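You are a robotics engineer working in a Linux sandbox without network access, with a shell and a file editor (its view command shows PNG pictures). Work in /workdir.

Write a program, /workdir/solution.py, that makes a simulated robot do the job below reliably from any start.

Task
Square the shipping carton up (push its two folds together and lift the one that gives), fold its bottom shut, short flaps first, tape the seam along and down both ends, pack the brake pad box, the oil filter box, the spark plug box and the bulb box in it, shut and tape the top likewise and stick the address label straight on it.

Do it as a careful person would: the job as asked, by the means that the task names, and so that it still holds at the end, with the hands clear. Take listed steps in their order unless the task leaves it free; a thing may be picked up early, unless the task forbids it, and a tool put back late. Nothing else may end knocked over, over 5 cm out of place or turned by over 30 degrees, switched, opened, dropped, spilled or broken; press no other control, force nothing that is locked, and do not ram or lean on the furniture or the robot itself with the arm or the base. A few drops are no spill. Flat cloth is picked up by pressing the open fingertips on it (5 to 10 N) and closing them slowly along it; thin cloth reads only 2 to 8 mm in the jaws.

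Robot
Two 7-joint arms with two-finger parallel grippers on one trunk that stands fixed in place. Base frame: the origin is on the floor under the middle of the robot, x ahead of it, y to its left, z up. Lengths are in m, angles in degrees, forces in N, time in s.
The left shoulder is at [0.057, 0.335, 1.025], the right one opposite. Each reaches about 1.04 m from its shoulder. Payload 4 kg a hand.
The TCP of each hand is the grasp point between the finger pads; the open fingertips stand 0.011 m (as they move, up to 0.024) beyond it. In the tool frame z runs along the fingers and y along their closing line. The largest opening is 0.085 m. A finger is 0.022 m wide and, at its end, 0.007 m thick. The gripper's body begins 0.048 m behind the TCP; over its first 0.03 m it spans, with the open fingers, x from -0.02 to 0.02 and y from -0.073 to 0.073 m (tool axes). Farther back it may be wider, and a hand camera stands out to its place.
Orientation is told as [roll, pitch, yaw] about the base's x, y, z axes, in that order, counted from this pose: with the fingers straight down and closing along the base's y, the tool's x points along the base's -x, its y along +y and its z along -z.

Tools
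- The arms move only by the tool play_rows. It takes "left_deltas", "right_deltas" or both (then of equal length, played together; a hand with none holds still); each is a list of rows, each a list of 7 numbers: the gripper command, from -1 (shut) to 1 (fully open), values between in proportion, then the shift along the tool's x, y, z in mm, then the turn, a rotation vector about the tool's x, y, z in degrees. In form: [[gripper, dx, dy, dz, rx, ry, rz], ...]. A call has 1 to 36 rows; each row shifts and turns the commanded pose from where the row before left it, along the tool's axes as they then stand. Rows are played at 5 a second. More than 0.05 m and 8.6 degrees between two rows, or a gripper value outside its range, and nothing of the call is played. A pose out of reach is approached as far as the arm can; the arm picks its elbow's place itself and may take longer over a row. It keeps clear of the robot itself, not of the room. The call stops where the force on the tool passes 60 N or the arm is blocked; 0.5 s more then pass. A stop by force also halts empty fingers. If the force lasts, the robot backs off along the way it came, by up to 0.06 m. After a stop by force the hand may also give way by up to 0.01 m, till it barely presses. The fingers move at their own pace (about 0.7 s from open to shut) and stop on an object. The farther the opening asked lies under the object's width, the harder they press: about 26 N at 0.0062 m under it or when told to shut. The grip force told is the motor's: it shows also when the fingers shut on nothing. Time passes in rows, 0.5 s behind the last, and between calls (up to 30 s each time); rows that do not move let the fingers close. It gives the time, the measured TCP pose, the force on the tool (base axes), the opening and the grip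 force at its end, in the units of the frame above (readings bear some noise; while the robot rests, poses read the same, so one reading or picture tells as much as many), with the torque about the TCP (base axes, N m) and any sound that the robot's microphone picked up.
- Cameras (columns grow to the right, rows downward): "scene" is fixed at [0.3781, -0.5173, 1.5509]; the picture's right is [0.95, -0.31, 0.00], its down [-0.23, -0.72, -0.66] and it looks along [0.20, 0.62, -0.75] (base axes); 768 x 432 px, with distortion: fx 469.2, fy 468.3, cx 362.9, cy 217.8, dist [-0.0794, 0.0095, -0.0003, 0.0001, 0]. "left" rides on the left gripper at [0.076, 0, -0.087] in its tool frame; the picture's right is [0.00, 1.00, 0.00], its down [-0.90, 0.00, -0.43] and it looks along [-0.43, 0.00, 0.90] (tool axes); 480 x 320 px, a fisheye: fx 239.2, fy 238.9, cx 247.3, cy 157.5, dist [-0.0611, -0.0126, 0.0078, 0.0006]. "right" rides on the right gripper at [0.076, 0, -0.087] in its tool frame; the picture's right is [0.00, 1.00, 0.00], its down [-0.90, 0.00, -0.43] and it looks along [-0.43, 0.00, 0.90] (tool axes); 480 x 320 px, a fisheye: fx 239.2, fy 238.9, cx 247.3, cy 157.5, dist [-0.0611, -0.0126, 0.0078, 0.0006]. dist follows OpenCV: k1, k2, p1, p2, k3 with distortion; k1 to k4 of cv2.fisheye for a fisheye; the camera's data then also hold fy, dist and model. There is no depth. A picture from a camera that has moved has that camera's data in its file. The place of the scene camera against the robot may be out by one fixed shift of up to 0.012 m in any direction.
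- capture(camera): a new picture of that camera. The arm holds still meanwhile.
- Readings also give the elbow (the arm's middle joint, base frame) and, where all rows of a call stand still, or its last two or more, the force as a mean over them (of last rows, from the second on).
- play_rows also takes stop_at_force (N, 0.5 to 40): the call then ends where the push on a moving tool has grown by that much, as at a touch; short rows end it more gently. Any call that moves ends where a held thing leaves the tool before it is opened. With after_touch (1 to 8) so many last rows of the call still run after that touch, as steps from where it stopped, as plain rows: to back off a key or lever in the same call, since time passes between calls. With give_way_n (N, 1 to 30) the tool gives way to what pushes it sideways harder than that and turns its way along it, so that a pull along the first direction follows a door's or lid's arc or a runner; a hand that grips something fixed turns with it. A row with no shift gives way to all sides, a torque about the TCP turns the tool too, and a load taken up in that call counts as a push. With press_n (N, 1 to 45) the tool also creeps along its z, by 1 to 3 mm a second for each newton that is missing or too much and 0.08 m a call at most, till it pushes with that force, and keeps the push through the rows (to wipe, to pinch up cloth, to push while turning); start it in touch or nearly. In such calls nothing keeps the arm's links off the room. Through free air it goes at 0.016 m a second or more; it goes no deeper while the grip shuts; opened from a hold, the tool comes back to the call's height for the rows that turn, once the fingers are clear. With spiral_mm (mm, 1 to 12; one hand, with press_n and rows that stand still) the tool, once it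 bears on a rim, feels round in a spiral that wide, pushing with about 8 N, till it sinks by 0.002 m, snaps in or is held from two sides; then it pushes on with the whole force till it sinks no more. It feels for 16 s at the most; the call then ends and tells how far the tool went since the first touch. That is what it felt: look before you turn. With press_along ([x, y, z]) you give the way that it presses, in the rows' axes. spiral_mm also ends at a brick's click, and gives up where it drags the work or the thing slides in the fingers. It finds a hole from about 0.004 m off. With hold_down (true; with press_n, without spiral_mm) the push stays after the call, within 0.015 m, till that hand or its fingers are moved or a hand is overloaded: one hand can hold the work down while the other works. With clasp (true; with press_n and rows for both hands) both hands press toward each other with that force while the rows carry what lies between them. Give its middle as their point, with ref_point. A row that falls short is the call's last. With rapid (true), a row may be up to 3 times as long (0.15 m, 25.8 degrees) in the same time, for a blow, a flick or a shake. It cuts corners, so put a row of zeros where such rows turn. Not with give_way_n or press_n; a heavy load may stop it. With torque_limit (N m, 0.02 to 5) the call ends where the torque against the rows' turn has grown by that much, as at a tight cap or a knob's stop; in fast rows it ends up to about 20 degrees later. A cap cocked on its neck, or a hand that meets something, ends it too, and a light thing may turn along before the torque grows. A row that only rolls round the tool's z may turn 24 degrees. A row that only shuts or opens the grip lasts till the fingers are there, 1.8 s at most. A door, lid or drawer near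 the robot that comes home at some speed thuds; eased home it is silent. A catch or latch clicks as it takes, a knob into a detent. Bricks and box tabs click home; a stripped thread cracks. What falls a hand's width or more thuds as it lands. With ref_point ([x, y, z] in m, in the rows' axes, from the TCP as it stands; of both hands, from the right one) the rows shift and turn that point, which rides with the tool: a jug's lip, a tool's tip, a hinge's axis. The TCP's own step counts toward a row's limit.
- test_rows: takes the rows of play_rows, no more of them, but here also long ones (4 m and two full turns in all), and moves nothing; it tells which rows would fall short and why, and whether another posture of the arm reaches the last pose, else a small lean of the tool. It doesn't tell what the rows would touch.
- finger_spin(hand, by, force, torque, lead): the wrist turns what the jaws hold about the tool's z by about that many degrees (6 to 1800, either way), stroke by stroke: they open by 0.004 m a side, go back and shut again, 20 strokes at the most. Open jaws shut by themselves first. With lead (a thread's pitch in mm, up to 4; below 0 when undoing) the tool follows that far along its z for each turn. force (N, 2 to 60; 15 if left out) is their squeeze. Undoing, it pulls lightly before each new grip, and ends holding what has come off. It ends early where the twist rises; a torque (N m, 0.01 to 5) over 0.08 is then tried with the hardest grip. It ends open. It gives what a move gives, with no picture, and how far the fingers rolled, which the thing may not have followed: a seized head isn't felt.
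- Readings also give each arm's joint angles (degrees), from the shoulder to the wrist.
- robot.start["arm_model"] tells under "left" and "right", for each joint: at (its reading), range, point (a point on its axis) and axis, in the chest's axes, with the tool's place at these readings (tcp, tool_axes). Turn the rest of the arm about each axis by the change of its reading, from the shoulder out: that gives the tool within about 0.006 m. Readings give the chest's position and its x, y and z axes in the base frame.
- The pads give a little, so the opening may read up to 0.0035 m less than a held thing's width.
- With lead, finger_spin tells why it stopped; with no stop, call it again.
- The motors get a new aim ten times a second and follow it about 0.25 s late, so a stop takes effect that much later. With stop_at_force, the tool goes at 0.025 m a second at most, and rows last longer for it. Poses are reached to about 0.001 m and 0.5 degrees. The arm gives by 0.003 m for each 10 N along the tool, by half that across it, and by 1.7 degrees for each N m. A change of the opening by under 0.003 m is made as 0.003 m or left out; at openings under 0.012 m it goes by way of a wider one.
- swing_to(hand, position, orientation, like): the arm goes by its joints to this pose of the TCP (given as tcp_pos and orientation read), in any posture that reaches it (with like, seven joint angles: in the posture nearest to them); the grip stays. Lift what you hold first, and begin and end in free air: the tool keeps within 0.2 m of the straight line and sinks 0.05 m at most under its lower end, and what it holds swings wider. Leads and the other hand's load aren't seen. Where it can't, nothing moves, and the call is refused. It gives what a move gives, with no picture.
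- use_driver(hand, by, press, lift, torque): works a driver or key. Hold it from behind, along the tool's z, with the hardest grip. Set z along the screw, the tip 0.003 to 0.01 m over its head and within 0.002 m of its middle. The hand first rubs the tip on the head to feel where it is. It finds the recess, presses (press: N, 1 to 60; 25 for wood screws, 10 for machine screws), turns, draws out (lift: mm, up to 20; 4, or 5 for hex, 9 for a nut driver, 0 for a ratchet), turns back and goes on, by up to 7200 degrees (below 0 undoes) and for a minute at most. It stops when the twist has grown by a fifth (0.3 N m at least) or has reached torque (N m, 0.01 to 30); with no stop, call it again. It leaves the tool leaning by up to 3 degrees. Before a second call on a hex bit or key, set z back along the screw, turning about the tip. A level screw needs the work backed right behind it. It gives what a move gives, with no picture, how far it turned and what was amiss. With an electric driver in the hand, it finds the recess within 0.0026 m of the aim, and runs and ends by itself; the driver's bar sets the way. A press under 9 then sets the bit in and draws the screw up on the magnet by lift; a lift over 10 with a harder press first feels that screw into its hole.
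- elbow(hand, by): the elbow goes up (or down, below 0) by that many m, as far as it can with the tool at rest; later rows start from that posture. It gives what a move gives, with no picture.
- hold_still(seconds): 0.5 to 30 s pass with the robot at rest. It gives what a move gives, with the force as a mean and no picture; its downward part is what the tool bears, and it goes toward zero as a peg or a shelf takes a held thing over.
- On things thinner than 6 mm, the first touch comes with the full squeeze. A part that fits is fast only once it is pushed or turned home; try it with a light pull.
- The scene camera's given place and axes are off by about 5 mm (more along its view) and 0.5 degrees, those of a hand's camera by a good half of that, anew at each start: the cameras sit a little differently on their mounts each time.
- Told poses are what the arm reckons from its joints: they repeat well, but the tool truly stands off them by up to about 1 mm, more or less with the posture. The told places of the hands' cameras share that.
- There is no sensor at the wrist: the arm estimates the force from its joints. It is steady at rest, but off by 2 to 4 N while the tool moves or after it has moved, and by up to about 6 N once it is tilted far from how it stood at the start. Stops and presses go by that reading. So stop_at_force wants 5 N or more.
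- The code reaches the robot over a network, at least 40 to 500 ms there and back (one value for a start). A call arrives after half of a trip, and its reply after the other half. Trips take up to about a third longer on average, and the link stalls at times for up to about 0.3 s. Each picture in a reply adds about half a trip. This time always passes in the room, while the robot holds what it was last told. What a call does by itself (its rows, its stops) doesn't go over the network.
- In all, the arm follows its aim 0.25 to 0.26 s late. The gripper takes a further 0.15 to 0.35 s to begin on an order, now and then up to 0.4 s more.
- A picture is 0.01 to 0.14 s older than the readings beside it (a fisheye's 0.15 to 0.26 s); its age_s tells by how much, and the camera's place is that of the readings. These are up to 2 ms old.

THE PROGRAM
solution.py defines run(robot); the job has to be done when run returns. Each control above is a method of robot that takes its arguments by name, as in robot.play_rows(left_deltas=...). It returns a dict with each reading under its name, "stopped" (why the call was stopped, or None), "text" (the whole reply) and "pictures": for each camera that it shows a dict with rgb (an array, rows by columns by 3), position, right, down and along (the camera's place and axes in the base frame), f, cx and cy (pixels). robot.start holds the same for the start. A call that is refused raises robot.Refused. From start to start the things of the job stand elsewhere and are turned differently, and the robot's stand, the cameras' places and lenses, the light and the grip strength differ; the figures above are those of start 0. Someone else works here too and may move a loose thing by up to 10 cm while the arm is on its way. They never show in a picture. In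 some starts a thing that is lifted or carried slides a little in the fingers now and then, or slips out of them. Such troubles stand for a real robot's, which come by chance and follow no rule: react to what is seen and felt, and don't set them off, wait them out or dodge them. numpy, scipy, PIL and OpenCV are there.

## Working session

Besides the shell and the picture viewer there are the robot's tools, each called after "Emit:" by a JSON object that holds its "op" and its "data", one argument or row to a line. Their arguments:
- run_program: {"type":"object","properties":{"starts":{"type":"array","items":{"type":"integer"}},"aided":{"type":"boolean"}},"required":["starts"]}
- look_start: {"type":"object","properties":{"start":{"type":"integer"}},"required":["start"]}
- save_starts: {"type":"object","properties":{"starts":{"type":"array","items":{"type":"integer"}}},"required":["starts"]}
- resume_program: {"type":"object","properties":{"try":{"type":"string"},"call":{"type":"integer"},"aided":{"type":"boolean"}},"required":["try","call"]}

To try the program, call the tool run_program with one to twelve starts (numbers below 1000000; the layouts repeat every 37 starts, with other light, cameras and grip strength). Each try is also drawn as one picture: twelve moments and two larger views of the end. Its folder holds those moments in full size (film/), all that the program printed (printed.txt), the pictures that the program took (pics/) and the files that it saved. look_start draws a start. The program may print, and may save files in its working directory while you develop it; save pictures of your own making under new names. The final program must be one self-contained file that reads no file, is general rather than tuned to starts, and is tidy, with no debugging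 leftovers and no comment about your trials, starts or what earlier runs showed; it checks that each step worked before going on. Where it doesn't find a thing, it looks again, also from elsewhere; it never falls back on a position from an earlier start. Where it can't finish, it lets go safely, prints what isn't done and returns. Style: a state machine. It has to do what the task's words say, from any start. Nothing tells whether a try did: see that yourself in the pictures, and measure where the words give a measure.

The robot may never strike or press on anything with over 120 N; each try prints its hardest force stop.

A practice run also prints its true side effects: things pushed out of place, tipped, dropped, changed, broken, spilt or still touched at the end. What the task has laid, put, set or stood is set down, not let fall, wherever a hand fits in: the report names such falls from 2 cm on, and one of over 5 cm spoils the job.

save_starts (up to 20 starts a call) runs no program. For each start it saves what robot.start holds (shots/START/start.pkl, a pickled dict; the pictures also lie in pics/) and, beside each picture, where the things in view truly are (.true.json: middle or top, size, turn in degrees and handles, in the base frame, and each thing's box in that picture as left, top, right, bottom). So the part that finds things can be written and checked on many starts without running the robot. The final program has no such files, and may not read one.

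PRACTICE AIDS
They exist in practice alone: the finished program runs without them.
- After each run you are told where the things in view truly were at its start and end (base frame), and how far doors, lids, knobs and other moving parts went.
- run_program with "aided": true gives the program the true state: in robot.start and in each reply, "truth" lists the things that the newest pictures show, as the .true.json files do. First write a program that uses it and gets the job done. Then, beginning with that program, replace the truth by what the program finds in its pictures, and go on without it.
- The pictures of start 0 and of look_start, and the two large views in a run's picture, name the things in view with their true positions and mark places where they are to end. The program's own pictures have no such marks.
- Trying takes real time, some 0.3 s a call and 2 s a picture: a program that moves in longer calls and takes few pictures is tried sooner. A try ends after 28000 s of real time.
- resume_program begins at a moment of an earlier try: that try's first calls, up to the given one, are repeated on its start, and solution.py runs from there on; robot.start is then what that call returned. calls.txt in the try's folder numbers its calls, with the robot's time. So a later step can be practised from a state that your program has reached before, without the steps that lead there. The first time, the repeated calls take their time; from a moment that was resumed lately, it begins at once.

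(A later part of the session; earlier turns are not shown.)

```bash
cd /workdir && cat src/arms.py src/paths.py
```

```text
class Arms:
    """Moves the two hands along paths of poses."""

    def __init__(self, robot):
        self.robot, self.reply = robot, robot.start
        self.kin = {hand: Kin(robot.start, hand) for hand in SIDE}
        self.aim = {hand: self.pose(hand) for hand in SIDE}
        self.holding = {}
        self.heard = ''

    def pose(self, hand):
        R = Rot.from_euler('xyz', self.reply[hand + '_orientation'], degrees=True).as_matrix() @ FINGERS_DOWN
        return Pose(self.reply[hand + '_tcp_pos'], R, min(OPEN, self.reply[hand + '_gripper_width']))

    def force(self, hand):
        return vec(*self.reply[hand + '_force'])

    def joints(self, hand):
        return vec(*self.reply[hand + '_joint angles'])

    def take(self, reply):
        """Notes a reply; returns why the call fell short, if it did."""
        self.reply = reply
        self.heard += str(reply.get('heard') or '')
        unreached = re.search('.*out of reach.*', reply['text'])
        why = reply['stopped'] or unreached and unreached[0]
        if why:
            self.aim = {hand: self.pose(hand).jaws(aim.w) for hand, aim in self.aim.items()}
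        return why

    def strain(self, hand, path):
        """How awkward the arm gets if it follows the path from where it is."""
        postures = self.kin[hand].trace(self.joints(hand), path)
        return self.kin[hand].strain(postures and postures[1:])

    def move(self, speed=0.2, spin=40, wait=0, touch=None, **paths):
        """Leads the hands through their poses, in step. With touch, ends at that force and tells if it did."""
        paths = {hand: [path] if isinstance(path, Pose) else path for hand, path in paths.items()}
        for hand, path in paths.items():
            if self.strain(hand, path) > MAX_STRAIN + self.kin[hand].strain([self.joints(hand)]):
                raise Trouble(f'the {hand} arm cannot follow its path')
        rows = {hand: [self.aim[hand]] for hand in paths}
        for i in range(max(map(len, paths.values()))):
            legs = {hand: (rows[hand][-1], path[min(i, len(path) - 1)]) for hand, path in paths.items()}
            n = max(steps(a, b, speed / 5, spin / 5) for a, b in legs.values())
            for hand, (a, b) in legs.items():
                rows[hand] += between(a, b, n)
        return self.play({hand: poses[1:] + poses[-1:] * round(5 * wait) for hand, poses in rows.items()}, touch)

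    def play(self, rows, touch):
        """Plays one pose a row, in as many calls as that takes."""
        def delta(a, b):
            step = a.inv() @ b
            return np.r_[np.clip(2 * b.w / OPEN - 1, -1, 1), 1000 * step.p, np.degrees(rotvec(step.R))].tolist()

        while all(rows.values()):
            call = {hand + '_deltas': [delta(a, b) for a, b in zip([self.aim[hand]] + poses, poses[:36])]
                    for hand, poses in rows.items()}
            reply = self.robot.play_rows(**call, **({'stop_at_force': touch} if touch else {}))
            row = re.search(r'row (\d+)', reply['stopped'] or '')
            done = int(row[1]) if row else 36
            self.aim.update({hand: poses[:done][-1] for hand, poses in rows.items()})
            rows, aim = {hand: poses[done:] for hand, poses in rows.items()}, self.aim
            why = self.take(reply)
            if why and 'left the tool' in why:
                for hand in [hand for hand in self.holding if hand + ' hand' in why]:
                    raise Trouble(f'the {self.holding.pop(hand)} slipped out of the fingers')
                # Both fingers had merely been pressing on something.
                rows = rows if all(rows.values()) else {hand: [aim[hand]] for hand in rows}
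                count = max(map(len, rows.values()))
                rows = {hand: between(self.aim[hand], aim[hand], 3) + rows.get(hand, [aim[hand]] * count)
                        for hand in SIDE}
            elif why and touch and reply['stopped']:
                return True
            elif why:
                raise Trouble(why)
        return False

    def swing(self, hand, posture, splits=2):
        """Takes the arm to a posture by its joints, in stages if it must."""
        pose = self.kin[hand].fk(posture)[0]
        angles = Rot.from_matrix(pose.R @ FINGERS_DOWN.T).as_euler('xyz', degrees=True)
        try:
            reply = self.robot.swing_to(hand=hand, position=pose.p.tolist(), orientation=angles.tolist(),
                                        like=posture.tolist())
        except self.robot.Refused:
            halfway = (posture + self.joints(hand)) / 2
            return splits > 0 and self.swing(hand, halfway, splits - 1) and self.swing(hand, posture, splits - 1)
        self.aim[hand] = pose.jaws(self.aim[hand].w)
        if why := self.take(reply):
            raise Trouble(why)
        return True

    def reach(self, wait=0, **paths):
        """Brings the hands through free air to the start of their paths, in postures fit for the rest."""
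        paths = {hand: [path] if isinstance(path, Pose) else path for hand, path in paths.items()}
        for hand, path in paths.items():
            direct = self.strain(hand, path)
            if direct > 2.5:
                ranked = self.kin[hand].best_postures(path, self.joints(hand))
                swung = any(self.swing(hand, posture) for strain, posture in ranked if strain + 1.5 < direct)
                if not swung and direct > MAX_STRAIN:
                    raise Trouble(f'the work is out of the {hand} arm\'s reach')
        self.move(wait=wait, **{hand: path[0] for hand, path in paths.items()})

    def pause(self, seconds):
        self.take(self.robot.hold_still(seconds=seconds))


# ---------------------------------------------------------------- the hands' poses for each step

def leaning(x, y, camera=X):
    """Fingers that point down, tipped by these angles toward x and y."""
    return axes([sind(x) / cosd(x), sind(y) / cosd(y), -1], camera)


def viewing(side, middle):
    """A hand that looks down from its own side at the carton, whose middle is given."""
    half_height = middle[2] - TABLE
    return looking(middle + vec(-0.02, 0.2 * side, max(half_height + 0.25, 0.36)), middle - 0.03 * X)


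def on_flat(side, z):
    """Fingertips over one half of the flat carton."""
    return tip_at(vec(0, 0.115 * side, z), leaning(0, -6 * side), 0.05)


def fold_places(shear):
    """Where the left and the right fold are to be, in the flat carton's frame, once it is open by this angle."""
    left = vec(0, np.interp(shear, [10, 60], [0.185, 0.095]), BOARD)
    return left, left + vec(0, -0.22 - 0.15 * cosd(shear), 0.15 * sind(shear))


def on_fold(side, shear, gap=0.0):
    """A hand that pushes its fold toward the other one, along the carton's diagonal."""
    left, right = fold_places(shear)
    bite = np.interp(shear, [2, 6, 15, 40, 80], [0.008, 0.014, 0.013, 0.007, 0.002]) - gap
    push = bite * unit(left - right) - BOARD * sind(shear) * Y
    if side > 0:
        lean = np.interp(shear, [40, 90], [5, 33])
        return tip_at(vec(0, (left - push)[1], 0.0016 + 0.022 * sind(lean)), leaning(0, -lean, Y), 0.05, x=-0.011)
    return tip_at(right + push - np.interp(shear, [50, 85], [0, 0.005]) * Z, leaning(0, 20), 0.03, y=0.015)


def on_roof(shear, dip, w=0.06):
    """The right hand on the upper wall of the opened carton."""
    return tip_at(fold_places(shear)[1] + vec(0, 0.026, BOARD - dip), leaning(0, 20), w, y=-w / 2)


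def middle_height(roll):
    """The height of the carton's middle as it rolls on the table: 0 is upright, 90 lying, 180 bottom up."""
    return TABLE + HALF_WIDTH * abs(sind(roll)) + max(LID * cosd(roll), -OPEN_END * cosd(roll))


def clasping(side, camera, tilt, gap):
    """A nearly level hand on an end wall, its camera turned from straight up, its wrist tilted toward the camera."""
    up = turn(Y, camera) @ Z
    R = axes(-side * cosd(tilt) * Y - sind(tilt) * up, up)
    return touching(side * (HALF_LENGTH + gap) * Y, side * Y, R, 0.05)


def steering(carton, side, gap):
    """A hand that comes slanting down on an end wall, from its own side however the carton is turned."""
    out = side * carton.R[:, 1]
    return touching(carton.p + (HALF_LENGTH + gap) * out + 0.012 * Z, out, leaning(10, -45 * side, -out), 0.05)


def on_flap(out, angle, radius, R, dip=0.004, aside=0.0, w=0.002):
    """Fingertips on the upper flap of the wall that faces out, so far from its hinge and aside from its middle."""
    hinge = out * (vec(HALF_WIDTH, HALF_LENGTH, 0) - BOARD) + (LONG_HINGE if out[0] else SHORT_HINGE) * Z
    rise, normal = cosd(angle) * Z - sind(angle) * out, sind(angle) * Z + cosd(angle) * out
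    return touching(hinge + radius * rise + (BOARD - dip) * normal + aside * (Y if out[0] else X), normal, R, w)


def on_short_flap(side, angle, dip=0.004):
    """The right hand ends near its hinge and leaning away, which leaves the middle to the left hand."""
    radius, lean = (np.interp(angle, [40, 100], ends) for ends in
                    (([0.055, 0.055], [25, 15]) if side > 0 else ([0.055, 0.03], [25, 50])))
    return on_flap(side * Y, angle, radius, leaning(12, -side * lean), dip, -0.025)


def on_both_short_flaps(w):
    """The left hand, its outer finger staying on the left flap while the inner one opens onto the right flap."""
    return tip_at(vec(-0.025, 0.042, SHORT_HINGE - 0.018), leaning(12, -13), w, y=-w / 2)


def on_long_flap(side, angle, dip=0.004):
    """The left hand takes the near long flap, the right hand the far one."""
    radius = np.interp(angle, [0, 35], [0.066, 0.047])
    return on_flap(-side * X, angle, radius, leaning(16, -32 * side), dip, 0.07 * side)


def astride_seam(z, w):
    """The left hand with a finger on each long flap, at the end that the tape reaches last."""
    return tip_at(vec(0, 0.085, LID + z), leaning(0, -25, -Y), w, x=-0.011)


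def beside_seam(z):
    """The left hand on the far long flap, out of the tape gun's way."""
    return touching(vec(0.066, 0.06, LID + z), Z, leaning(-24, -19), 0.002)


GUN_GRIP = Pose([-0.185, 0.0335, 0], leaning(30, 0), 0)
GUN_HEIGHT = TABLE + 0.029
GUN_PARTS = [(Pose([-0.147, 0.0335, 0]), (0.294, 0.022, 0.03)),
             *((level(-0.103, 0.0605, 0, yaw), (0.104, 0.04, 0.058)) for yaw in (0, 45, 90, 135))]


def gun_at(y, z, lean):
    """The gun with its roller on the seam, so far over the lid, and its handle leaning ahead."""
    return Pose([0, y, LID + z], turn(X, -lean) @ axes(-X, -Z))


TAPE_APPROACH = [gun_at(-0.17, 0.08, -10), gun_at(-0.14, -0.06, -10)]
TAPE_FIRST_END = [gun_at(-0.116, -0.06, -10), gun_at(-0.118, 0, -10),
                  *(gun_at(-HALF_LENGTH - 0.006 * cosd(a), 0.007 * sind(a), a / 9 - 10) for a in (30, 60, 90)),
                  gun_at(-0.05, 0.007, 5)]
TAPE_LAST_END = [gun_at(0.03, 0.007, 30),
                 *(gun_at(HALF_LENGTH + 0.007 * sind(a), 0.007 * cosd(a), 54) for a in (0, 30, 60, 90)),
                 gun_at(0.118, -0.02, 54), gun_at(0.117, -0.062, 54)]
TAPE_CUT = [gun_at(0.14, -0.062, 50), gun_at(0.21, -0.045, 30), gun_at(0.17, 0.04, 45)]
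TAPE_RETURN = [gun_at(0.11, 0.04, 50), gun_at(0.03, 0.035, 30), gun_at(-0.05, 0.035, 5), gun_at(-0.13, 0.04, -8)]

PINCH_DEPTH = 0.013


def pinching(pitch, w, depth=PINCH_DEPTH):
    """The left hand on the label's end; the frame lies at that end, x along the label."""
    return tip_at(depth * X, turn(Y, pitch) @ axes(X, -Y), w)


def laying_label(angle, w=0.0):
    """The held end of the label comes down on an arc round the place of its free end."""
    end = vec(HALF_WIDTH / 2, 0.145 * cosd(angle) - LABEL[0] / 2, LID + 0.002 + 0.145 * sind(angle))
    return Pose(end, turn(Z, -90)) @ pinching(np.interp(angle, [4, 45], [25, 12]), w, 0)
```

```bash
cd /workdir && cat src/job.py
```

```text
# ---------------------------------------------------------------- the job

class Job:
    """The states of the job. Each returns the next state or raises Trouble."""

    def __init__(self, robot):
        self.arms = Arms(robot)
        self.eyes = Eyes(robot, self.arms)
        self.edge = self.lane = self.carton = self.gun = self.label = None
        self.boxes, self.packed = {}, {}
        self.upright = False

    def both(self, frame, pose, values, **options):
        """Moves both hands through pose(side, value), given in the frame."""
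        self.arms.move(**self.paths(frame, pose, values), **options)

    @staticmethod
    def paths(frame, pose, values):
        return {hand: [frame @ pose(side, value) for value in values] for hand, side in SIDE.items()}

    def come_down(self, height, **paths):
        """Brings the hands to the start of their paths from a safe height."""
        self.arms.reach(**{hand: [path[0].at_height(max(height, path[0].p[2])), *path] for hand, path in paths.items()})
        self.arms.move(speed=0.15, **{hand: path[0] for hand, path in paths.items()})

    def go_up(self, height, *hands):
        self.arms.move(**{hand: self.arms.aim[hand].at_height(max(height, self.arms.aim[hand].p[2]))
                          for hand in hands or SIDE})

    def blocks(self, but=None):
        """The things on the left of the table, as (pose, size)."""
        return [(self.label + -0.003 * Z, (*LABEL, 0.01)), (self.label.at_height(TABLE + FEEDER[2] / 2), FEEDER),
                *(box for name, box in self.boxes.items() if name != but)]

    def survey(self):
        self.edge, self.carton, self.gun, self.label, self.boxes = self.eyes.survey()
        left = min((pose @ cuboid(size))[..., 1].min() for pose, size in self.blocks())
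        right = (self.gun @ gun_shape())[..., 1].max() + 0.017
        self.lane = (left + right) / 2
        self.arms.kin['left'].elbow_room = max(0.33, *(pose.p[1] - 0.02 for pose, _ in self.boxes.values()))
        return self.lay_out

    def lay_out(self):
        """Slides the flat carton to where both folds have room for a hand."""
        flat = self.carton = self.eyes.flat_carton(self.carton)
        blocks = self.blocks() + [(self.gun @ part, size) for part, size in GUN_PARTS]
        hands = [on_fold(side, 2, 0.02) for side in SIDE.values()]
        points = np.concatenate([borders(flat_shape()).reshape(-1, 3), *(hand @ hand_points(hand.w) for hand in hands)])
        ideal = level(self.edge + 0.125, self.lane + 0.015, TABLE)

        def merit(place):
            room = min(clearance(place @ points, blocks), 0.015)
            return room - np.linalg.norm(place.p - ideal.p) / 12 - abs(place.yaw) / 2000

        goal = max((ideal + vec(x, y, 0) for x in (0, -0.02) for y in np.linspace(-0.04, 0.04, 17)), key=merit)
        if merit(flat) > merit(goal) - 0.005:
            return self.square
        self.come_down(0.9, **self.paths(flat, on_flat, [0.04]))
        self.both(flat, on_flat, [0], speed=0.05)
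        self.arms.move(speed=0.06, spin=15, **{hand: [place @ on_flat(side, 0) for place in between(flat, goal, 3)]
                                               for hand, side in SIDE.items()})
        self.carton = goal
        self.go_up(0.85)
        return self.lay_out

    def square(self):
        """Pushes the folds together, lifts the right one and breaks the creases, so that the carton stays square."""
        arms, flat = self.arms, self.carton
        self.come_down(0.9, **{hand: [flat @ on_fold(side, 2, 0.02) + 0.03 * Z, flat @ on_fold(side, 94)]
                               for hand, side in SIDE.items()})
        self.both(flat, lambda side, gap: on_fold(side, 2, gap), [0.02, 0], speed=0.06)
        self.both(flat, on_fold, np.linspace(5, 94, 29))
        arms.move(right=[flat @ on_roof(96, 0.011, w) for w in np.linspace(0.03, 0.06, 7)], speed=0.04)
        arms.move(left=[arms.aim['left'] + vec(0, 0.02, 0.02), arms.aim['left'] + vec(0, 0.10, 0.24)])
        arms.move(right=[flat @ on_roof(shear, np.interp(shear, [100, 130], [0.011, 0.004]))
                         for shear in np.linspace(96, 131, 12)])
        arms.pause(10)
        arms.move(right=[flat @ on_roof(shear, 0.004) for shear in np.linspace(131, 90, 12)])
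        arms.move(right=[flat @ on_roof(85, -0.008), flat @ on_roof(80, -0.05)], speed=0.04)
        self.carton = flat @ Pose(-0.015 * Y)
        return self.stand

    def roll(self, start, end, camera, tilts, lift):
        """Clasps the end walls and rolls the carton about its length."""
        begin = self.carton.at_height(0)
        goal = level(self.edge + 0.11, self.lane, 0)

        def pose(side, share, gap, lift):
            roll = start + share * (end - start)
            middle = level(*(begin.p + share * (goal.p - begin.p))[:2], middle_height(roll) + lift, (1 - share) * begin.yaw)
            return middle @ (clasping(side, roll + camera, np.interp(share, [0, 1], tilts), gap) + turn(Y, roll) @ (0.008 * Z))

        def paths(*stations):
            return {hand: [pose(side, *station) for station in stations] for hand, side in SIDE.items()}

        carried = [(share, -0.006, lift) for share in np.linspace(0, 1, abs(end - start) // 6)]
        self.come_down(1.04, **paths((0, 0.02, 0), *carried))
        self.arms.move(**paths((0, -0.006, 0)), speed=0.03)
        self.arms.move(**paths(*carried), speed=0.1)
        self.arms.move(**paths((1, -0.006, 0), (1, 0.02, 0)), speed=0.04)
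        self.carton = goal.at_height(middle_height(end))
        self.go_up(1.04)

    def stand(self):
        self.carton, shear = self.eyes.lying_carton(self.carton)
        self.roll(90, 180, -70, (22, 3), 0.008)
        return self.fold

    def shift(self, depth, y, yaw):
        """Lifts the carton by its end walls and sets it down so far from the table's edge."""
        start, goal = self.carton, level(self.edge + depth, y, self.carton.p[2], yaw)

        def paths(*stations):
            return {hand: [steering(carton, side, gap) for carton, gap in stations] for hand, side in SIDE.items()}

        carried = [(carton + 0.006 * Z, -0.007) for carton in [start, *between(start, goal, 8)]]
        self.come_down(start.p[2] + 0.16, **paths((start, 0.022), *carried))
        self.arms.move(**paths((start, -0.007)), speed=0.03)
        self.arms.move(**paths(*carried, (goal, -0.007)), speed=0.07)
        self.arms.move(**paths((goal, 0.022)), speed=0.04)
        self.carton = goal
        self.go_up(goal.p[2] + 0.16)

    def fold(self):
        """Folds the short flaps in, keeps them down with one hand and folds the long flaps over them."""
        arms = self.arms
        carton = self.carton = self.eyes.standing_carton(self.carton, (0, 0, 0, 0))[0]
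        above = carton.p[2] + OPEN_END + 0.05
        self.come_down(above, **{hand: [carton @ on_short_flap(side, 0, -0.025), carton @ on_short_flap(side, 100)]
                                 for hand, side in SIDE.items()})
        self.both(carton, on_short_flap, np.linspace(0, 100, 13))
        arms.move(left=[carton @ on_both_short_flaps(w) for w in np.linspace(0.002, OPEN, 14)])
        self.eyes.debug()
        for hand in ('right', 'left'):
            self.go_up(above, hand)
            path = [carton @ on_long_flap(SIDE[hand], angle) for angle in np.linspace(0, 86, 12)]
            self.come_down(above, **{hand: [carton @ on_long_flap(SIDE[hand], 0, -0.02), *path]})
            arms.move(**{hand: path})
        arms.pause(6)
        self.both(carton, on_long_flap, np.linspace(80, 30, 6))
        self.go_up(above)
        self.carton = self.eyes.standing_carton(self.carton, (45, 90, 45, 90))[0]
        self.shift(0.145, self.lane, 45)
        return self.take_gun

    def take_gun(self):
        arms = self.arms
        self.carton = self.eyes.standing_carton(self.carton, (45, 90, 45, 90))[0]
        self.gun = self.eyes.gun(self.gun)
        grip = self.gun @ GUN_GRIP
        self.come_down(0.9, right=[(grip + 0.05 * Z).jaws(0.06), grip, grip + 0.28 * Z])
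        arms.move(right=grip.jaws(0.06), speed=0.08)
        arms.move(right=grip, wait=0.6)
        arms.holding['right'] = 'tape gun'
        arms.move(right=grip + 0.05 * Z, speed=0.05)
        return self.tape

    def tape(self):
        """Holds the long flaps shut and runs the gun up one end, along the seam and down the other end."""
        arms, carton = self.arms, self.carton
        grip = GUN_GRIP
        arms.move(right=self.gun @ grip + 0.28 * Z, speed=0.15)
        ready = (carton @ TAPE_APPROACH[0] @ grip).at_height(1.17)
        arms.reach(right=[ready, *(carton @ gun @ grip for gun in TAPE_APPROACH + TAPE_FIRST_END + TAPE_LAST_END + TAPE_CUT + TAPE_RETURN)])
        press = [carton @ astride_seam(z, w) for z, w in
                 ((0.09, OPEN), (0.014, OPEN), (0.008, 0.065), (0.002, 0.045), (-0.014, 0.045))]
        arms.reach(left=[*press, carton @ beside_seam(0)])
        arms.move(left=press, speed=0.05)
        grip = self.eyes.gun_in_hand()
        arms.move(right=[carton @ gun @ grip for gun in TAPE_APPROACH], speed=0.12)
        arms.heard = ''
        arms.move(right=[carton @ gun @ grip for gun in TAPE_FIRST_END], speed=0.035)
        arms.move(left=[carton @ astride_seam(0.022, 0.045), carton @ beside_seam(0.022), carton @ beside_seam(-0.014)], speed=0.07)
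        arms.move(right=[carton @ gun @ grip for gun in TAPE_LAST_END[:2]], speed=0.06)
        arms.move(right=[carton @ gun @ grip for gun in TAPE_LAST_END[2:]], speed=0.03)
        arms.move(right=carton @ TAPE_CUT[0] @ grip, speed=0.06)
        arms.move(left=[carton @ beside_seam(0.03), carton @ beside_seam(0.15) + 0.2 * Y])
        arms.move(right=[carton @ gun @ grip for gun in TAPE_CUT], speed=0.1, spin=25)
        arms.move(right=[carton @ gun @ grip for gun in TAPE_RETURN] + [ready], speed=0.15)
        self.come_down(GUN_HEIGHT + 0.28, right=[self.gun @ grip + 0.04 * Z, self.gun @ grip])
        arms.move(right=self.gun @ grip + 0.001 * Z, speed=0.06)
        del arms.holding['right']
        arms.move(right=arms.aim['right'].jaws(0.06), wait=0.4)
        self.go_up(1.0, 'right')
        self.carton = self.eyes.standing_carton(self.carton, (90, 90, 90, 90))[0]
        self.shift(0.12, self.lane, 0)
        return self.take_label if self.upright else self.turn_over

    def turn_over(self):
        self.carton = self.eyes.standing_carton(self.carton, (90, 90, 90, 90))[0]
        self.roll(180, 0, 15, (-25, 24), 0.025)
        self.upright = True
        self.carton = self.eyes.standing_carton(self.carton, (0, 0, 0, 0))[0]
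        left = min((pose @ cuboid(size))[..., 1].min() for pose, size in self.boxes.values())
        self.shift(0.1, left - HALF_LENGTH - 0.055, 0)
        return self.pack

    def pack(self):
        """Puts in the box that is easiest to take. The first of each pair is swept aside to make room for its mate."""
        arms = self.arms
        carton = self.carton = self.eyes.standing_carton(self.carton, (0, 0, 0, 0))[0]
        self.boxes = self.eyes.boxes({name: box for name, box in self.boxes.items() if name not in self.packed})
        name = max(self.boxes, key=lambda name: self.grips(name)[0][0])
        self.boxes[name] = self.eyes.box(name, *self.boxes[name])
        _, grip, held = self.grips(name)[0]
        end = ENDS[name]
        first = end not in self.packed.values()
        floor = carton @ level(0, 0.048 * end, 2 * BOARD - LID)

        def inside(x, z, hand):
            room = 0.012 - 0.15 * hand.w
            tilt = np.degrees((np.clip(x, -room, room) - x) / 0.11)
            return floor @ Pose([x, 0, z], turn(Y, tilt) @ turn(Z, -90 * end)) @ hand

        width = self.boxes[name][1][1]
        place = inside(0.016 if first else -0.016, 0.003, held)
        above = carton.p[2] + OPEN_END + 0.065
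        over = Pose(carton @ (0.048 * max(end, 0) * Y), place.R).at_height(above)
        arms.reach(right=viewing(-1, carton.p) + -0.12 * Y)
        self.come_down(0.88, left=[grip.back(0.08), grip, grip.at_height(above), over, place])
        arms.move(left=grip.back(0.04), speed=0.1)
        if arms.move(left=grip, touch=10):
            raise Trouble(f'something is in the way of the {name}')
        arms.move(left=grip.jaws(held.w), wait=0.6)
        arms.holding['left'] = name
        grip = grip.jaws(held.w)
        arms.move(left=[grip.back(0.08), grip.back(0.08).at_height(above), over], speed=0.15)
        arms.move(left=place + 0.055 * Z, speed=0.1)
        arms.move(left=place, touch=8)
        del arms.holding['left']
        arms.move(left=arms.aim['left'].jaws(width + 0.008), wait=0.4)
        if first:
            fingers = tip_at(0.014 * Z, axes(-Z, X), 0.002)
            start, stop = -width / 2, HALF_WIDTH - BOARD - width - 0.009
            arms.move(left=arms.aim['left'] + 0.055 * Z, speed=0.1)
            arms.move(left=inside(start, 0.055, fingers), wait=0.6)
            arms.move(left=[inside(x, 0, fingers) for x in [*np.linspace(start, stop, 8), 0]], speed=0.06)
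        arms.move(left=[arms.aim['left'] + 0.055 * Z, over], speed=0.15)
        self.packed[name] = end
        return self.pack if len(self.packed) < len(BOXES) else self.fold

    def grips(self, name):
        return box_grips(*self.boxes[name], self.blocks(but=name))

    def take_label(self):
        arms = self.arms
        self.carton = self.eyes.standing_carton(self.carton, (90, 90, 90, 90))[0]
        self.label = self.eyes.label(self.label)
        end = self.label @ Pose(-LABEL[0] / 2 * X)
        lifted = end @ pinching(12, 0) + vec(-0.04, 0, 0.17)
        self.come_down(0.95, left=[end @ pinching(20, 0.024, -0.02), end @ pinching(20, 0.024), lifted,
                                   *(self.carton @ laying_label(angle) for angle in (70, 4))])
        arms.move(left=end @ pinching(20, 0.024), speed=0.05)
        arms.move(left=end @ pinching(20, 0), wait=0.6)
        arms.holding['left'] = 'label'
        arms.move(left=lifted, speed=0.08)
        return self.stick_label

    def stick_label(self):
        arms, carton = self.arms, self.carton

        def dab(y, z):
            return carton @ touching(vec(HALF_WIDTH / 2, y, LID + z), Z, leaning(0, 25, Y), 0.035)

        arms.reach(right=[dab(-0.15, 0.12), dab(0.07, 0)])
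        arms.move(left=carton @ laying_label(45) + 0.06 * Z, speed=0.15)
        self.eyes.debug()
        arms.move(left=[carton @ laying_label(angle) for angle in (45, 35, 25, 15, 4)], speed=0.05)
        self.eyes.debug()
        arms.move(right=[dab(-0.03, 0.02), dab(-0.03, -0.014)], speed=0.1)
        del arms.holding['left']
        free = carton @ laying_label(6, 0.012)
        arms.move(left=free, wait=0.4)
        arms.move(left=free + 0.05 * Y, speed=0.03)
        arms.move(left=free + vec(0, 0.08, 0.15))
        self.eyes.debug()
        for y in (-0.03, 0, 0.03, 0.05, 0.072, -0.07):
            arms.move(right=[dab(y, 0.02), dab(y, -0.008), dab(y, 0.02)], speed=0.08)
        self.go_up(1.0)
        self.carton = self.eyes.standing_carton(self.carton, (90, 90, 90, 90))[0]
        return None


ENDS = {'brake pad box': 1, 'bulb box': 1, 'oil filter box': -1, 'spark plug box': -1}
```

```bash
cd /workdir && cat src/cam.py src/shapes.py src/fits.py
```

```text
# ---------------------------------------------------------------- seeing

HUES = {'brown': (32, 9), 'red': (4, 13), 'yellow': (49, 9), 'green': (130, 22), 'blue': (214, 20)}


def grow(mask, pixels):
    """The mask widened by so many pixels (narrowed, below 0)."""
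    kernel = cv2.getStructuringElement(cv2.MORPH_ELLIPSE, (2 * abs(pixels) + 1,) * 2)
    return (cv2.dilate if pixels > 0 else cv2.erode)(mask.astype(np.uint8), kernel) > 0


def blobs(mask, gap=2):
    """The outer contours of a mask whose narrow gaps are closed."""
    closed = grow(grow(mask, gap), -gap).astype(np.uint8)
    return cv2.findContours(closed, cv2.RETR_EXTERNAL, cv2.CHAIN_APPROX_NONE)[0]


def filled(contours, shape):
    return cv2.drawContours(np.zeros(shape, np.uint8), contours, -1, 1, cv2.FILLED)


def at_pixels(image, px, order=0):
    return map_coordinates(image, [px[..., 1], px[..., 0]], order=order, mode='nearest')


class View:
    """A picture of a hand's fisheye camera."""

    def __init__(self, picture, grey=None, mount=np.zeros(6)):
        self.rgb = cv2.GaussianBlur(np.asarray(picture['rgb'], np.float32), (0, 0), 0.7) + 1
        self.told = Pose(picture['position'], axes(picture['along'], vec(*picture['right'])))
        self.f, self.c = vec(picture['f'], picture['fy']), vec(picture['cx'], picture['cy'])
        self.dist = vec(*picture['dist'])
        self.mount = mount
        self.grey = self.table_colour() if grey is None else grey
        self.hue, self.saturation, self.value = cv2.split(cv2.cvtColor(self.rgb / self.grey, cv2.COLOR_RGB2HSV))
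        u, v = np.meshgrid(*((np.arange(n) - c) / f for n, c, f in zip(self.hue.shape[::-1], self.c, self.f)))
        fingers = (v > 0.14) & (abs(u) > 0.28) & (abs(u) < 0.4 + v) | (v > 0.53)
        self.clear = ~fingers & (np.hypot(u, v) < 0.98)
        self.clear[[0, 1, -2, -1]] = self.clear[:, [0, 1, -2, -1]] = False

    def table_colour(self):
        """The table's grey as this camera shows it; it sets white balance and brightness."""
        spots = np.stack(np.meshgrid(np.linspace(0.5, 0.8, 30), np.linspace(-0.4, 0.45, 80), TABLE), -1)
        px = self.project(spots.reshape(-1, 3))
        rgb = np.stack([at_pixels(plane, px) for plane in cv2.split(self.rgb)], -1)
        rgb = rgb[(rgb.min(1) > 0.5 * np.median(rgb)) & (rgb.max(1) < 1.45 * rgb.min(1))]
        return np.median(rgb / rgb.mean(1, keepdims=True), 0) * np.median(rgb)

    def camera(self, mount=None):
        """The camera's pose, corrected by how it sits on its mount (shift and rotation vector)."""
        mount = self.mount if mount is None else mount
        return self.told @ Pose(mount[:3], cv2.Rodrigues(mount[3:])[0])

    def project(self, points, mount=None):
        q = self.camera(mount).inv() @ points
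        r = np.maximum(np.hypot(q[..., 0], q[..., 1]), 1e-9)
        angle = np.arctan2(r, q[..., 2])
        bent = angle * np.polyval([*self.dist[::-1], 1], np.minimum(angle, 1.3) ** 2)
        return q[..., :2] * (bent / r)[..., None] * self.f + self.c

    def on_level(self, px, z):
        """The points at height z that these pixels show."""
        K = np.array([[self.f[0], 0, self.c[0]], [0, self.f[1], self.c[1]], [0, 0, 1]])
        xy = cv2.fisheye.undistortPoints(np.array(px, float).reshape(-1, 1, 2), K, self.dist).reshape(-1, 2)
        camera = self.camera()
        rays = np.c_[xy, np.ones(len(xy))] @ camera.R.T
        return camera.p + rays * ((z - camera.p[2]) / np.minimum(rays[:, 2:], -1e-3))

    def coloured(self, colour):
        """The pixels of this colour, out to where its strength has fallen by half."""
        if colour == 'white':
            brightest = cv2.dilate(self.value, np.ones((5, 5)))
            darkest = cv2.erode(self.value, np.ones((5, 5)))
            edge = np.minimum((brightest + darkest) / 2, 0.85 * brightest)
            return (self.saturation < 0.17) & (brightest > 1.4) & (self.value > edge)
        hue, width = HUES[colour]
        chroma = self.saturation * self.value * (abs(wrap(self.hue - hue)) < width)
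        strong = (chroma > 0.2) & (self.saturation > 0.16)
        shaded = (chroma > 0.06) & (self.saturation > 0.2) & grow(grow(strong, -1), 10)
        return (strong | shaded) & (chroma > 0.5 * cv2.dilate(chroma, np.ones((5, 5))))

    def patch(self, colour, near, reach, convex=False):
        """The larger blobs of this colour round a point."""
        found = [blob for blob in blobs(self.coloured(colour)) if cv2.contourArea(blob) > 40
                 and np.linalg.norm(self.on_level(blob.mean(0), near[2])[0] - near) < reach]
        least = 0.15 * max(map(cv2.contourArea, found), default=0)
        found = [blob for blob in found if cv2.contourArea(blob) > least]
        if convex and found:
            found = [cv2.convexHull(np.concatenate(found))]
        return Patch(self, filled(found, self.hue.shape))


class Patch:
    """The pixels of a view that are taken to show one thing."""

    def __init__(self, view, mask):
        self.view, self.mask = view, mask > 0
        inside, outside = (cv2.distanceTransform(m, cv2.DIST_L2, 5) for m in (mask, 1 - mask))
        self.distance = np.clip(np.where(self.mask, 0.5 - inside, outside - 0.5), -99, 99)

    def drawn(self, px, zoom=1):
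        """The pixels that faces with these borders cover."""
        canvas = np.zeros(np.multiply(self.mask.shape, zoom), np.uint8)
        for face in np.round(px * zoom * 8).astype(np.int32):
            cv2.fillPoly(canvas, [face], 1, shift=3)
        return canvas > 0

    def on_outline(self, px):
        """Which points of the faces' borders lie on the visible outline of the whole."""
        canvas = self.drawn(px, 2)
        inner = grow(filled(blobs(canvas, 4), canvas.shape), -1)
        return ~at_pixels(inner, 2 * px) & at_pixels(self.view.clear, px)

    def offset(self, px, z):
        """The level shift that brings the middle of these faces onto the patch's middle."""
        masks = [m & self.view.clear for m in (self.mask, self.drawn(px))]
        if not all(m.any() for m in masks):
            return np.zeros(2)
        seen, drawn = self.view.on_level([np.argwhere(m).mean(0)[::-1] for m in masks], z)
        return (seen - drawn)[:2]


def borders(faces, n=8):
    """Points along the borders of four-cornered faces."""
    f = np.arange(n)[:, None] / n
    return (faces[:, :, None] * (1 - f) + np.roll(faces, -1, 1)[:, :, None] * f).reshape(len(faces), -1, 3)


def fit_outline(patches, pixels, guess, spread, scales=(8, 2, 1)):
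    """Fits a model's outline to the patches' outlines.

    pixels(x) gives the model's borders in each patch's view, spread how far x may stray from the guess.
    Returns x and the share of the outline that matches.
    """
    def misses(u):
        return np.concatenate([at_pixels(patch.distance, px[chosen], 1)
                               for patch, px, chosen in zip(patches, pixels(guess + u * spread), outlines)])

    def cost(u):
        miss = misses(u)
        return np.r_[np.sign(miss) * scale * np.sqrt(np.log1p((miss / scale) ** 2)), u]

    def slopes(u):
        here = cost(u)
        return np.column_stack([(cost(u + step) - here) / 0.004 for step in 0.004 * np.eye(len(u))])

    u = np.zeros(len(guess))
    for scale in scales:
        outlines = [patch.on_outline(px) for patch, px in zip(patches, pixels(guess + u * spread))]
        if sum(chosen.sum() for chosen in outlines) < 20:
            return guess, 0.0
        u = least_squares(cost, u, slopes, max_nfev=12, ftol=1e-3).x
    return guess + u * spread, np.mean(abs(misses(u)) < 2)


def locate(patches, shape, near, yaws=None, joints=(), play=()):
    """Finds a thing that stands level at the height of the pose near.

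    shape(*joints) gives its faces; the joints may stray by play.
    Returns its pose, its joints and the share of its outline that matches.
    """
    def pixels(x):
        points = level(x[0], x[1], near.p[2], x[2]) @ borders(shape(*x[3:]))
        return [patch.view.project(points) for patch in patches]

    def centred(x):
        for _ in range(2):
            x[:2] += np.mean([patch.offset(px, near.p[2]) for patch, px in zip(patches, pixels(x))], 0)
        return x

    def mismatch(x):
        return sum(((patch.drawn(px) ^ patch.mask) & patch.view.clear).sum() for patch, px in zip(patches, pixels(x)))

    guesses = [np.r_[near.p[:2], near.yaw, joints]]
    guesses += [centred(np.r_[near.p[:2], near.yaw + yaw, joints]) for yaw in yaws or (0,)]
    fits = [fit_outline(patches, pixels, guess, np.r_[0.05, 0.05, 20, play])
            for guess in sorted(guesses, key=mismatch)[:2]]
    x, match = max(fits, key=lambda fit: fit[1])
    return level(x[0], x[1], near.p[2], x[2]), x[3:], match


# ---------------------------------------------------------------- the things' shapes, as four-cornered faces

def prism(ring, shift):
    """The faces of a convex prism over a ring of points."""
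    ring = np.array(ring, float)
    after = np.roll(ring, -1, 0)
    base = np.stack([ring[:-1], ring[1:], ring[-2::-1], ring[:0:-1]], 1)[:len(ring) // 2 - 1]
    return np.concatenate([np.stack([ring, after, after + shift, ring + shift], 1), base, base + shift])


def cuboid(size, middle=np.zeros(3)):
    return prism(middle + np.array([[1, 1, -1], [-1, 1, -1], [-1, -1, -1], [1, -1, -1]]) * size / 2, size[2] * Z)


def carton_shape(upper=(0, 0, 0, 0), lower=0, shear=90):
    """The carton with its flaps folded in by these angles; upper goes -x, -y, +x, +y."""
    across, along = (HALF_WIDTH - BOARD) * vec(sind(shear), -cosd(shear), 0), (HALF_LENGTH - BOARD) * Y
    corners = [along - across, -along - across, across - along, across + along]
    faces = []
    for a, b, hinge, angle in zip(corners, corners[1:] + corners[:1], (LONG_HINGE, SHORT_HINGE) * 2, upper):
        run = unit(b - a)
        out = np.cross(run, Z)
        panels = [(-hinge * Z, Z, 2 * hinge, 0)]
        panels += [(hinge * end, cosd(fold) * end - sind(fold) * out, FLAP, 0.002)
                   for end, fold in ((Z, angle), (-Z, lower))]
        for root, rise, height, inset in panels:
            foot = np.array([a + inset * run, b - inset * run]) + root + BOARD / 2 * out
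            middle = np.concatenate([foot, foot[::-1] + height * rise])
            faces += [middle + side * BOARD / 2 * np.cross(run, rise) for side in (1, -1)]
    return np.array(faces)


def lying_shape(shear):
    """The carton on its long wall; the frame lies on the table under its middle."""
    return Pose((BOARD + (HALF_WIDTH - BOARD) * sind(shear)) * Z, turn(Y, -90)) @ carton_shape(shear=shear)


def flat_shape():
    return lying_shape(2)


def gun_shape():
    """The tape gun's red parts, hub and handle; its frame lies in the roller, x away from the handle."""
    hub = [[-0.103 + 0.0355 * cosd(a), 0.0605 + 0.0355 * sind(a), 0.026] for a in range(0, 360, 20)]
    return np.concatenate([prism(hub, 0.002 * Z), cuboid((0.132, 0.022, 0.030), vec(-0.228, 0.0335, 0))])


def label_shape():
    return cuboid((*LABEL, 0))[-1:]


def table_edge(views):
    """The x at which the dark floor gives way to the table."""
    xs = np.arange(0.33, 0.6, 0.002)
    spots = np.stack(np.meshgrid(xs, np.linspace(-0.35, 0.42, 60), TABLE, indexing='ij'), -1)[:, :, 0]
    grey = [np.where(view.clear & (view.saturation < 0.2), view.value, np.nan) for view in views]
    values = np.hstack([at_pixels(image, view.project(spots)) for image, view in zip(grey, views)])
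    return xs[2 + np.argmax(np.nan_to_num(values[4:] - values[:-4]).sum(1))]


def fit_flat(views, near):
    return locate([view.patch('brown', near.p, 0.2) for view in views], flat_shape, near, range(-30, 31, 15))


def fit_lying(views, near):
    patches = [view.patch('brown', near.p + HALF_WIDTH * Z, 0.16) for view in views]
    return locate(patches, lying_shape, near, joints=[90], play=[20])


def fit_standing(views, near, flaps):
    lower = 90 if near.p[2] < middle_height(90) else 0
    return locate([view.patch('brown', near.p, 0.16) for view in views], lambda *upper: carton_shape(upper, lower),
                  near, range(-20, 21, 20), flaps, [6] * 4)


def fit_gun(views, near):
    patches = [view.patch('red', near @ vec(-0.17, 0.04, 0), 0.25) for view in views]
    return locate(patches, gun_shape, near, range(-60, 61, 12))


def fit_label(views, near):
    return locate([view.patch('white', near.p, 0.12, True) for view in views], label_shape, near, range(-60, 61, 15))


def fit_box(name, views, near):
    colour, size = BOXES[name]
    near = near.at_height(TABLE + size[2] / 2)
    patches = [view.patch(colour, near.p, 0.2, True) for view in views]
    pose, _, match = locate(patches, lambda: cuboid(size), near, range(0, 180, 15))
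    return pose, size, match
```

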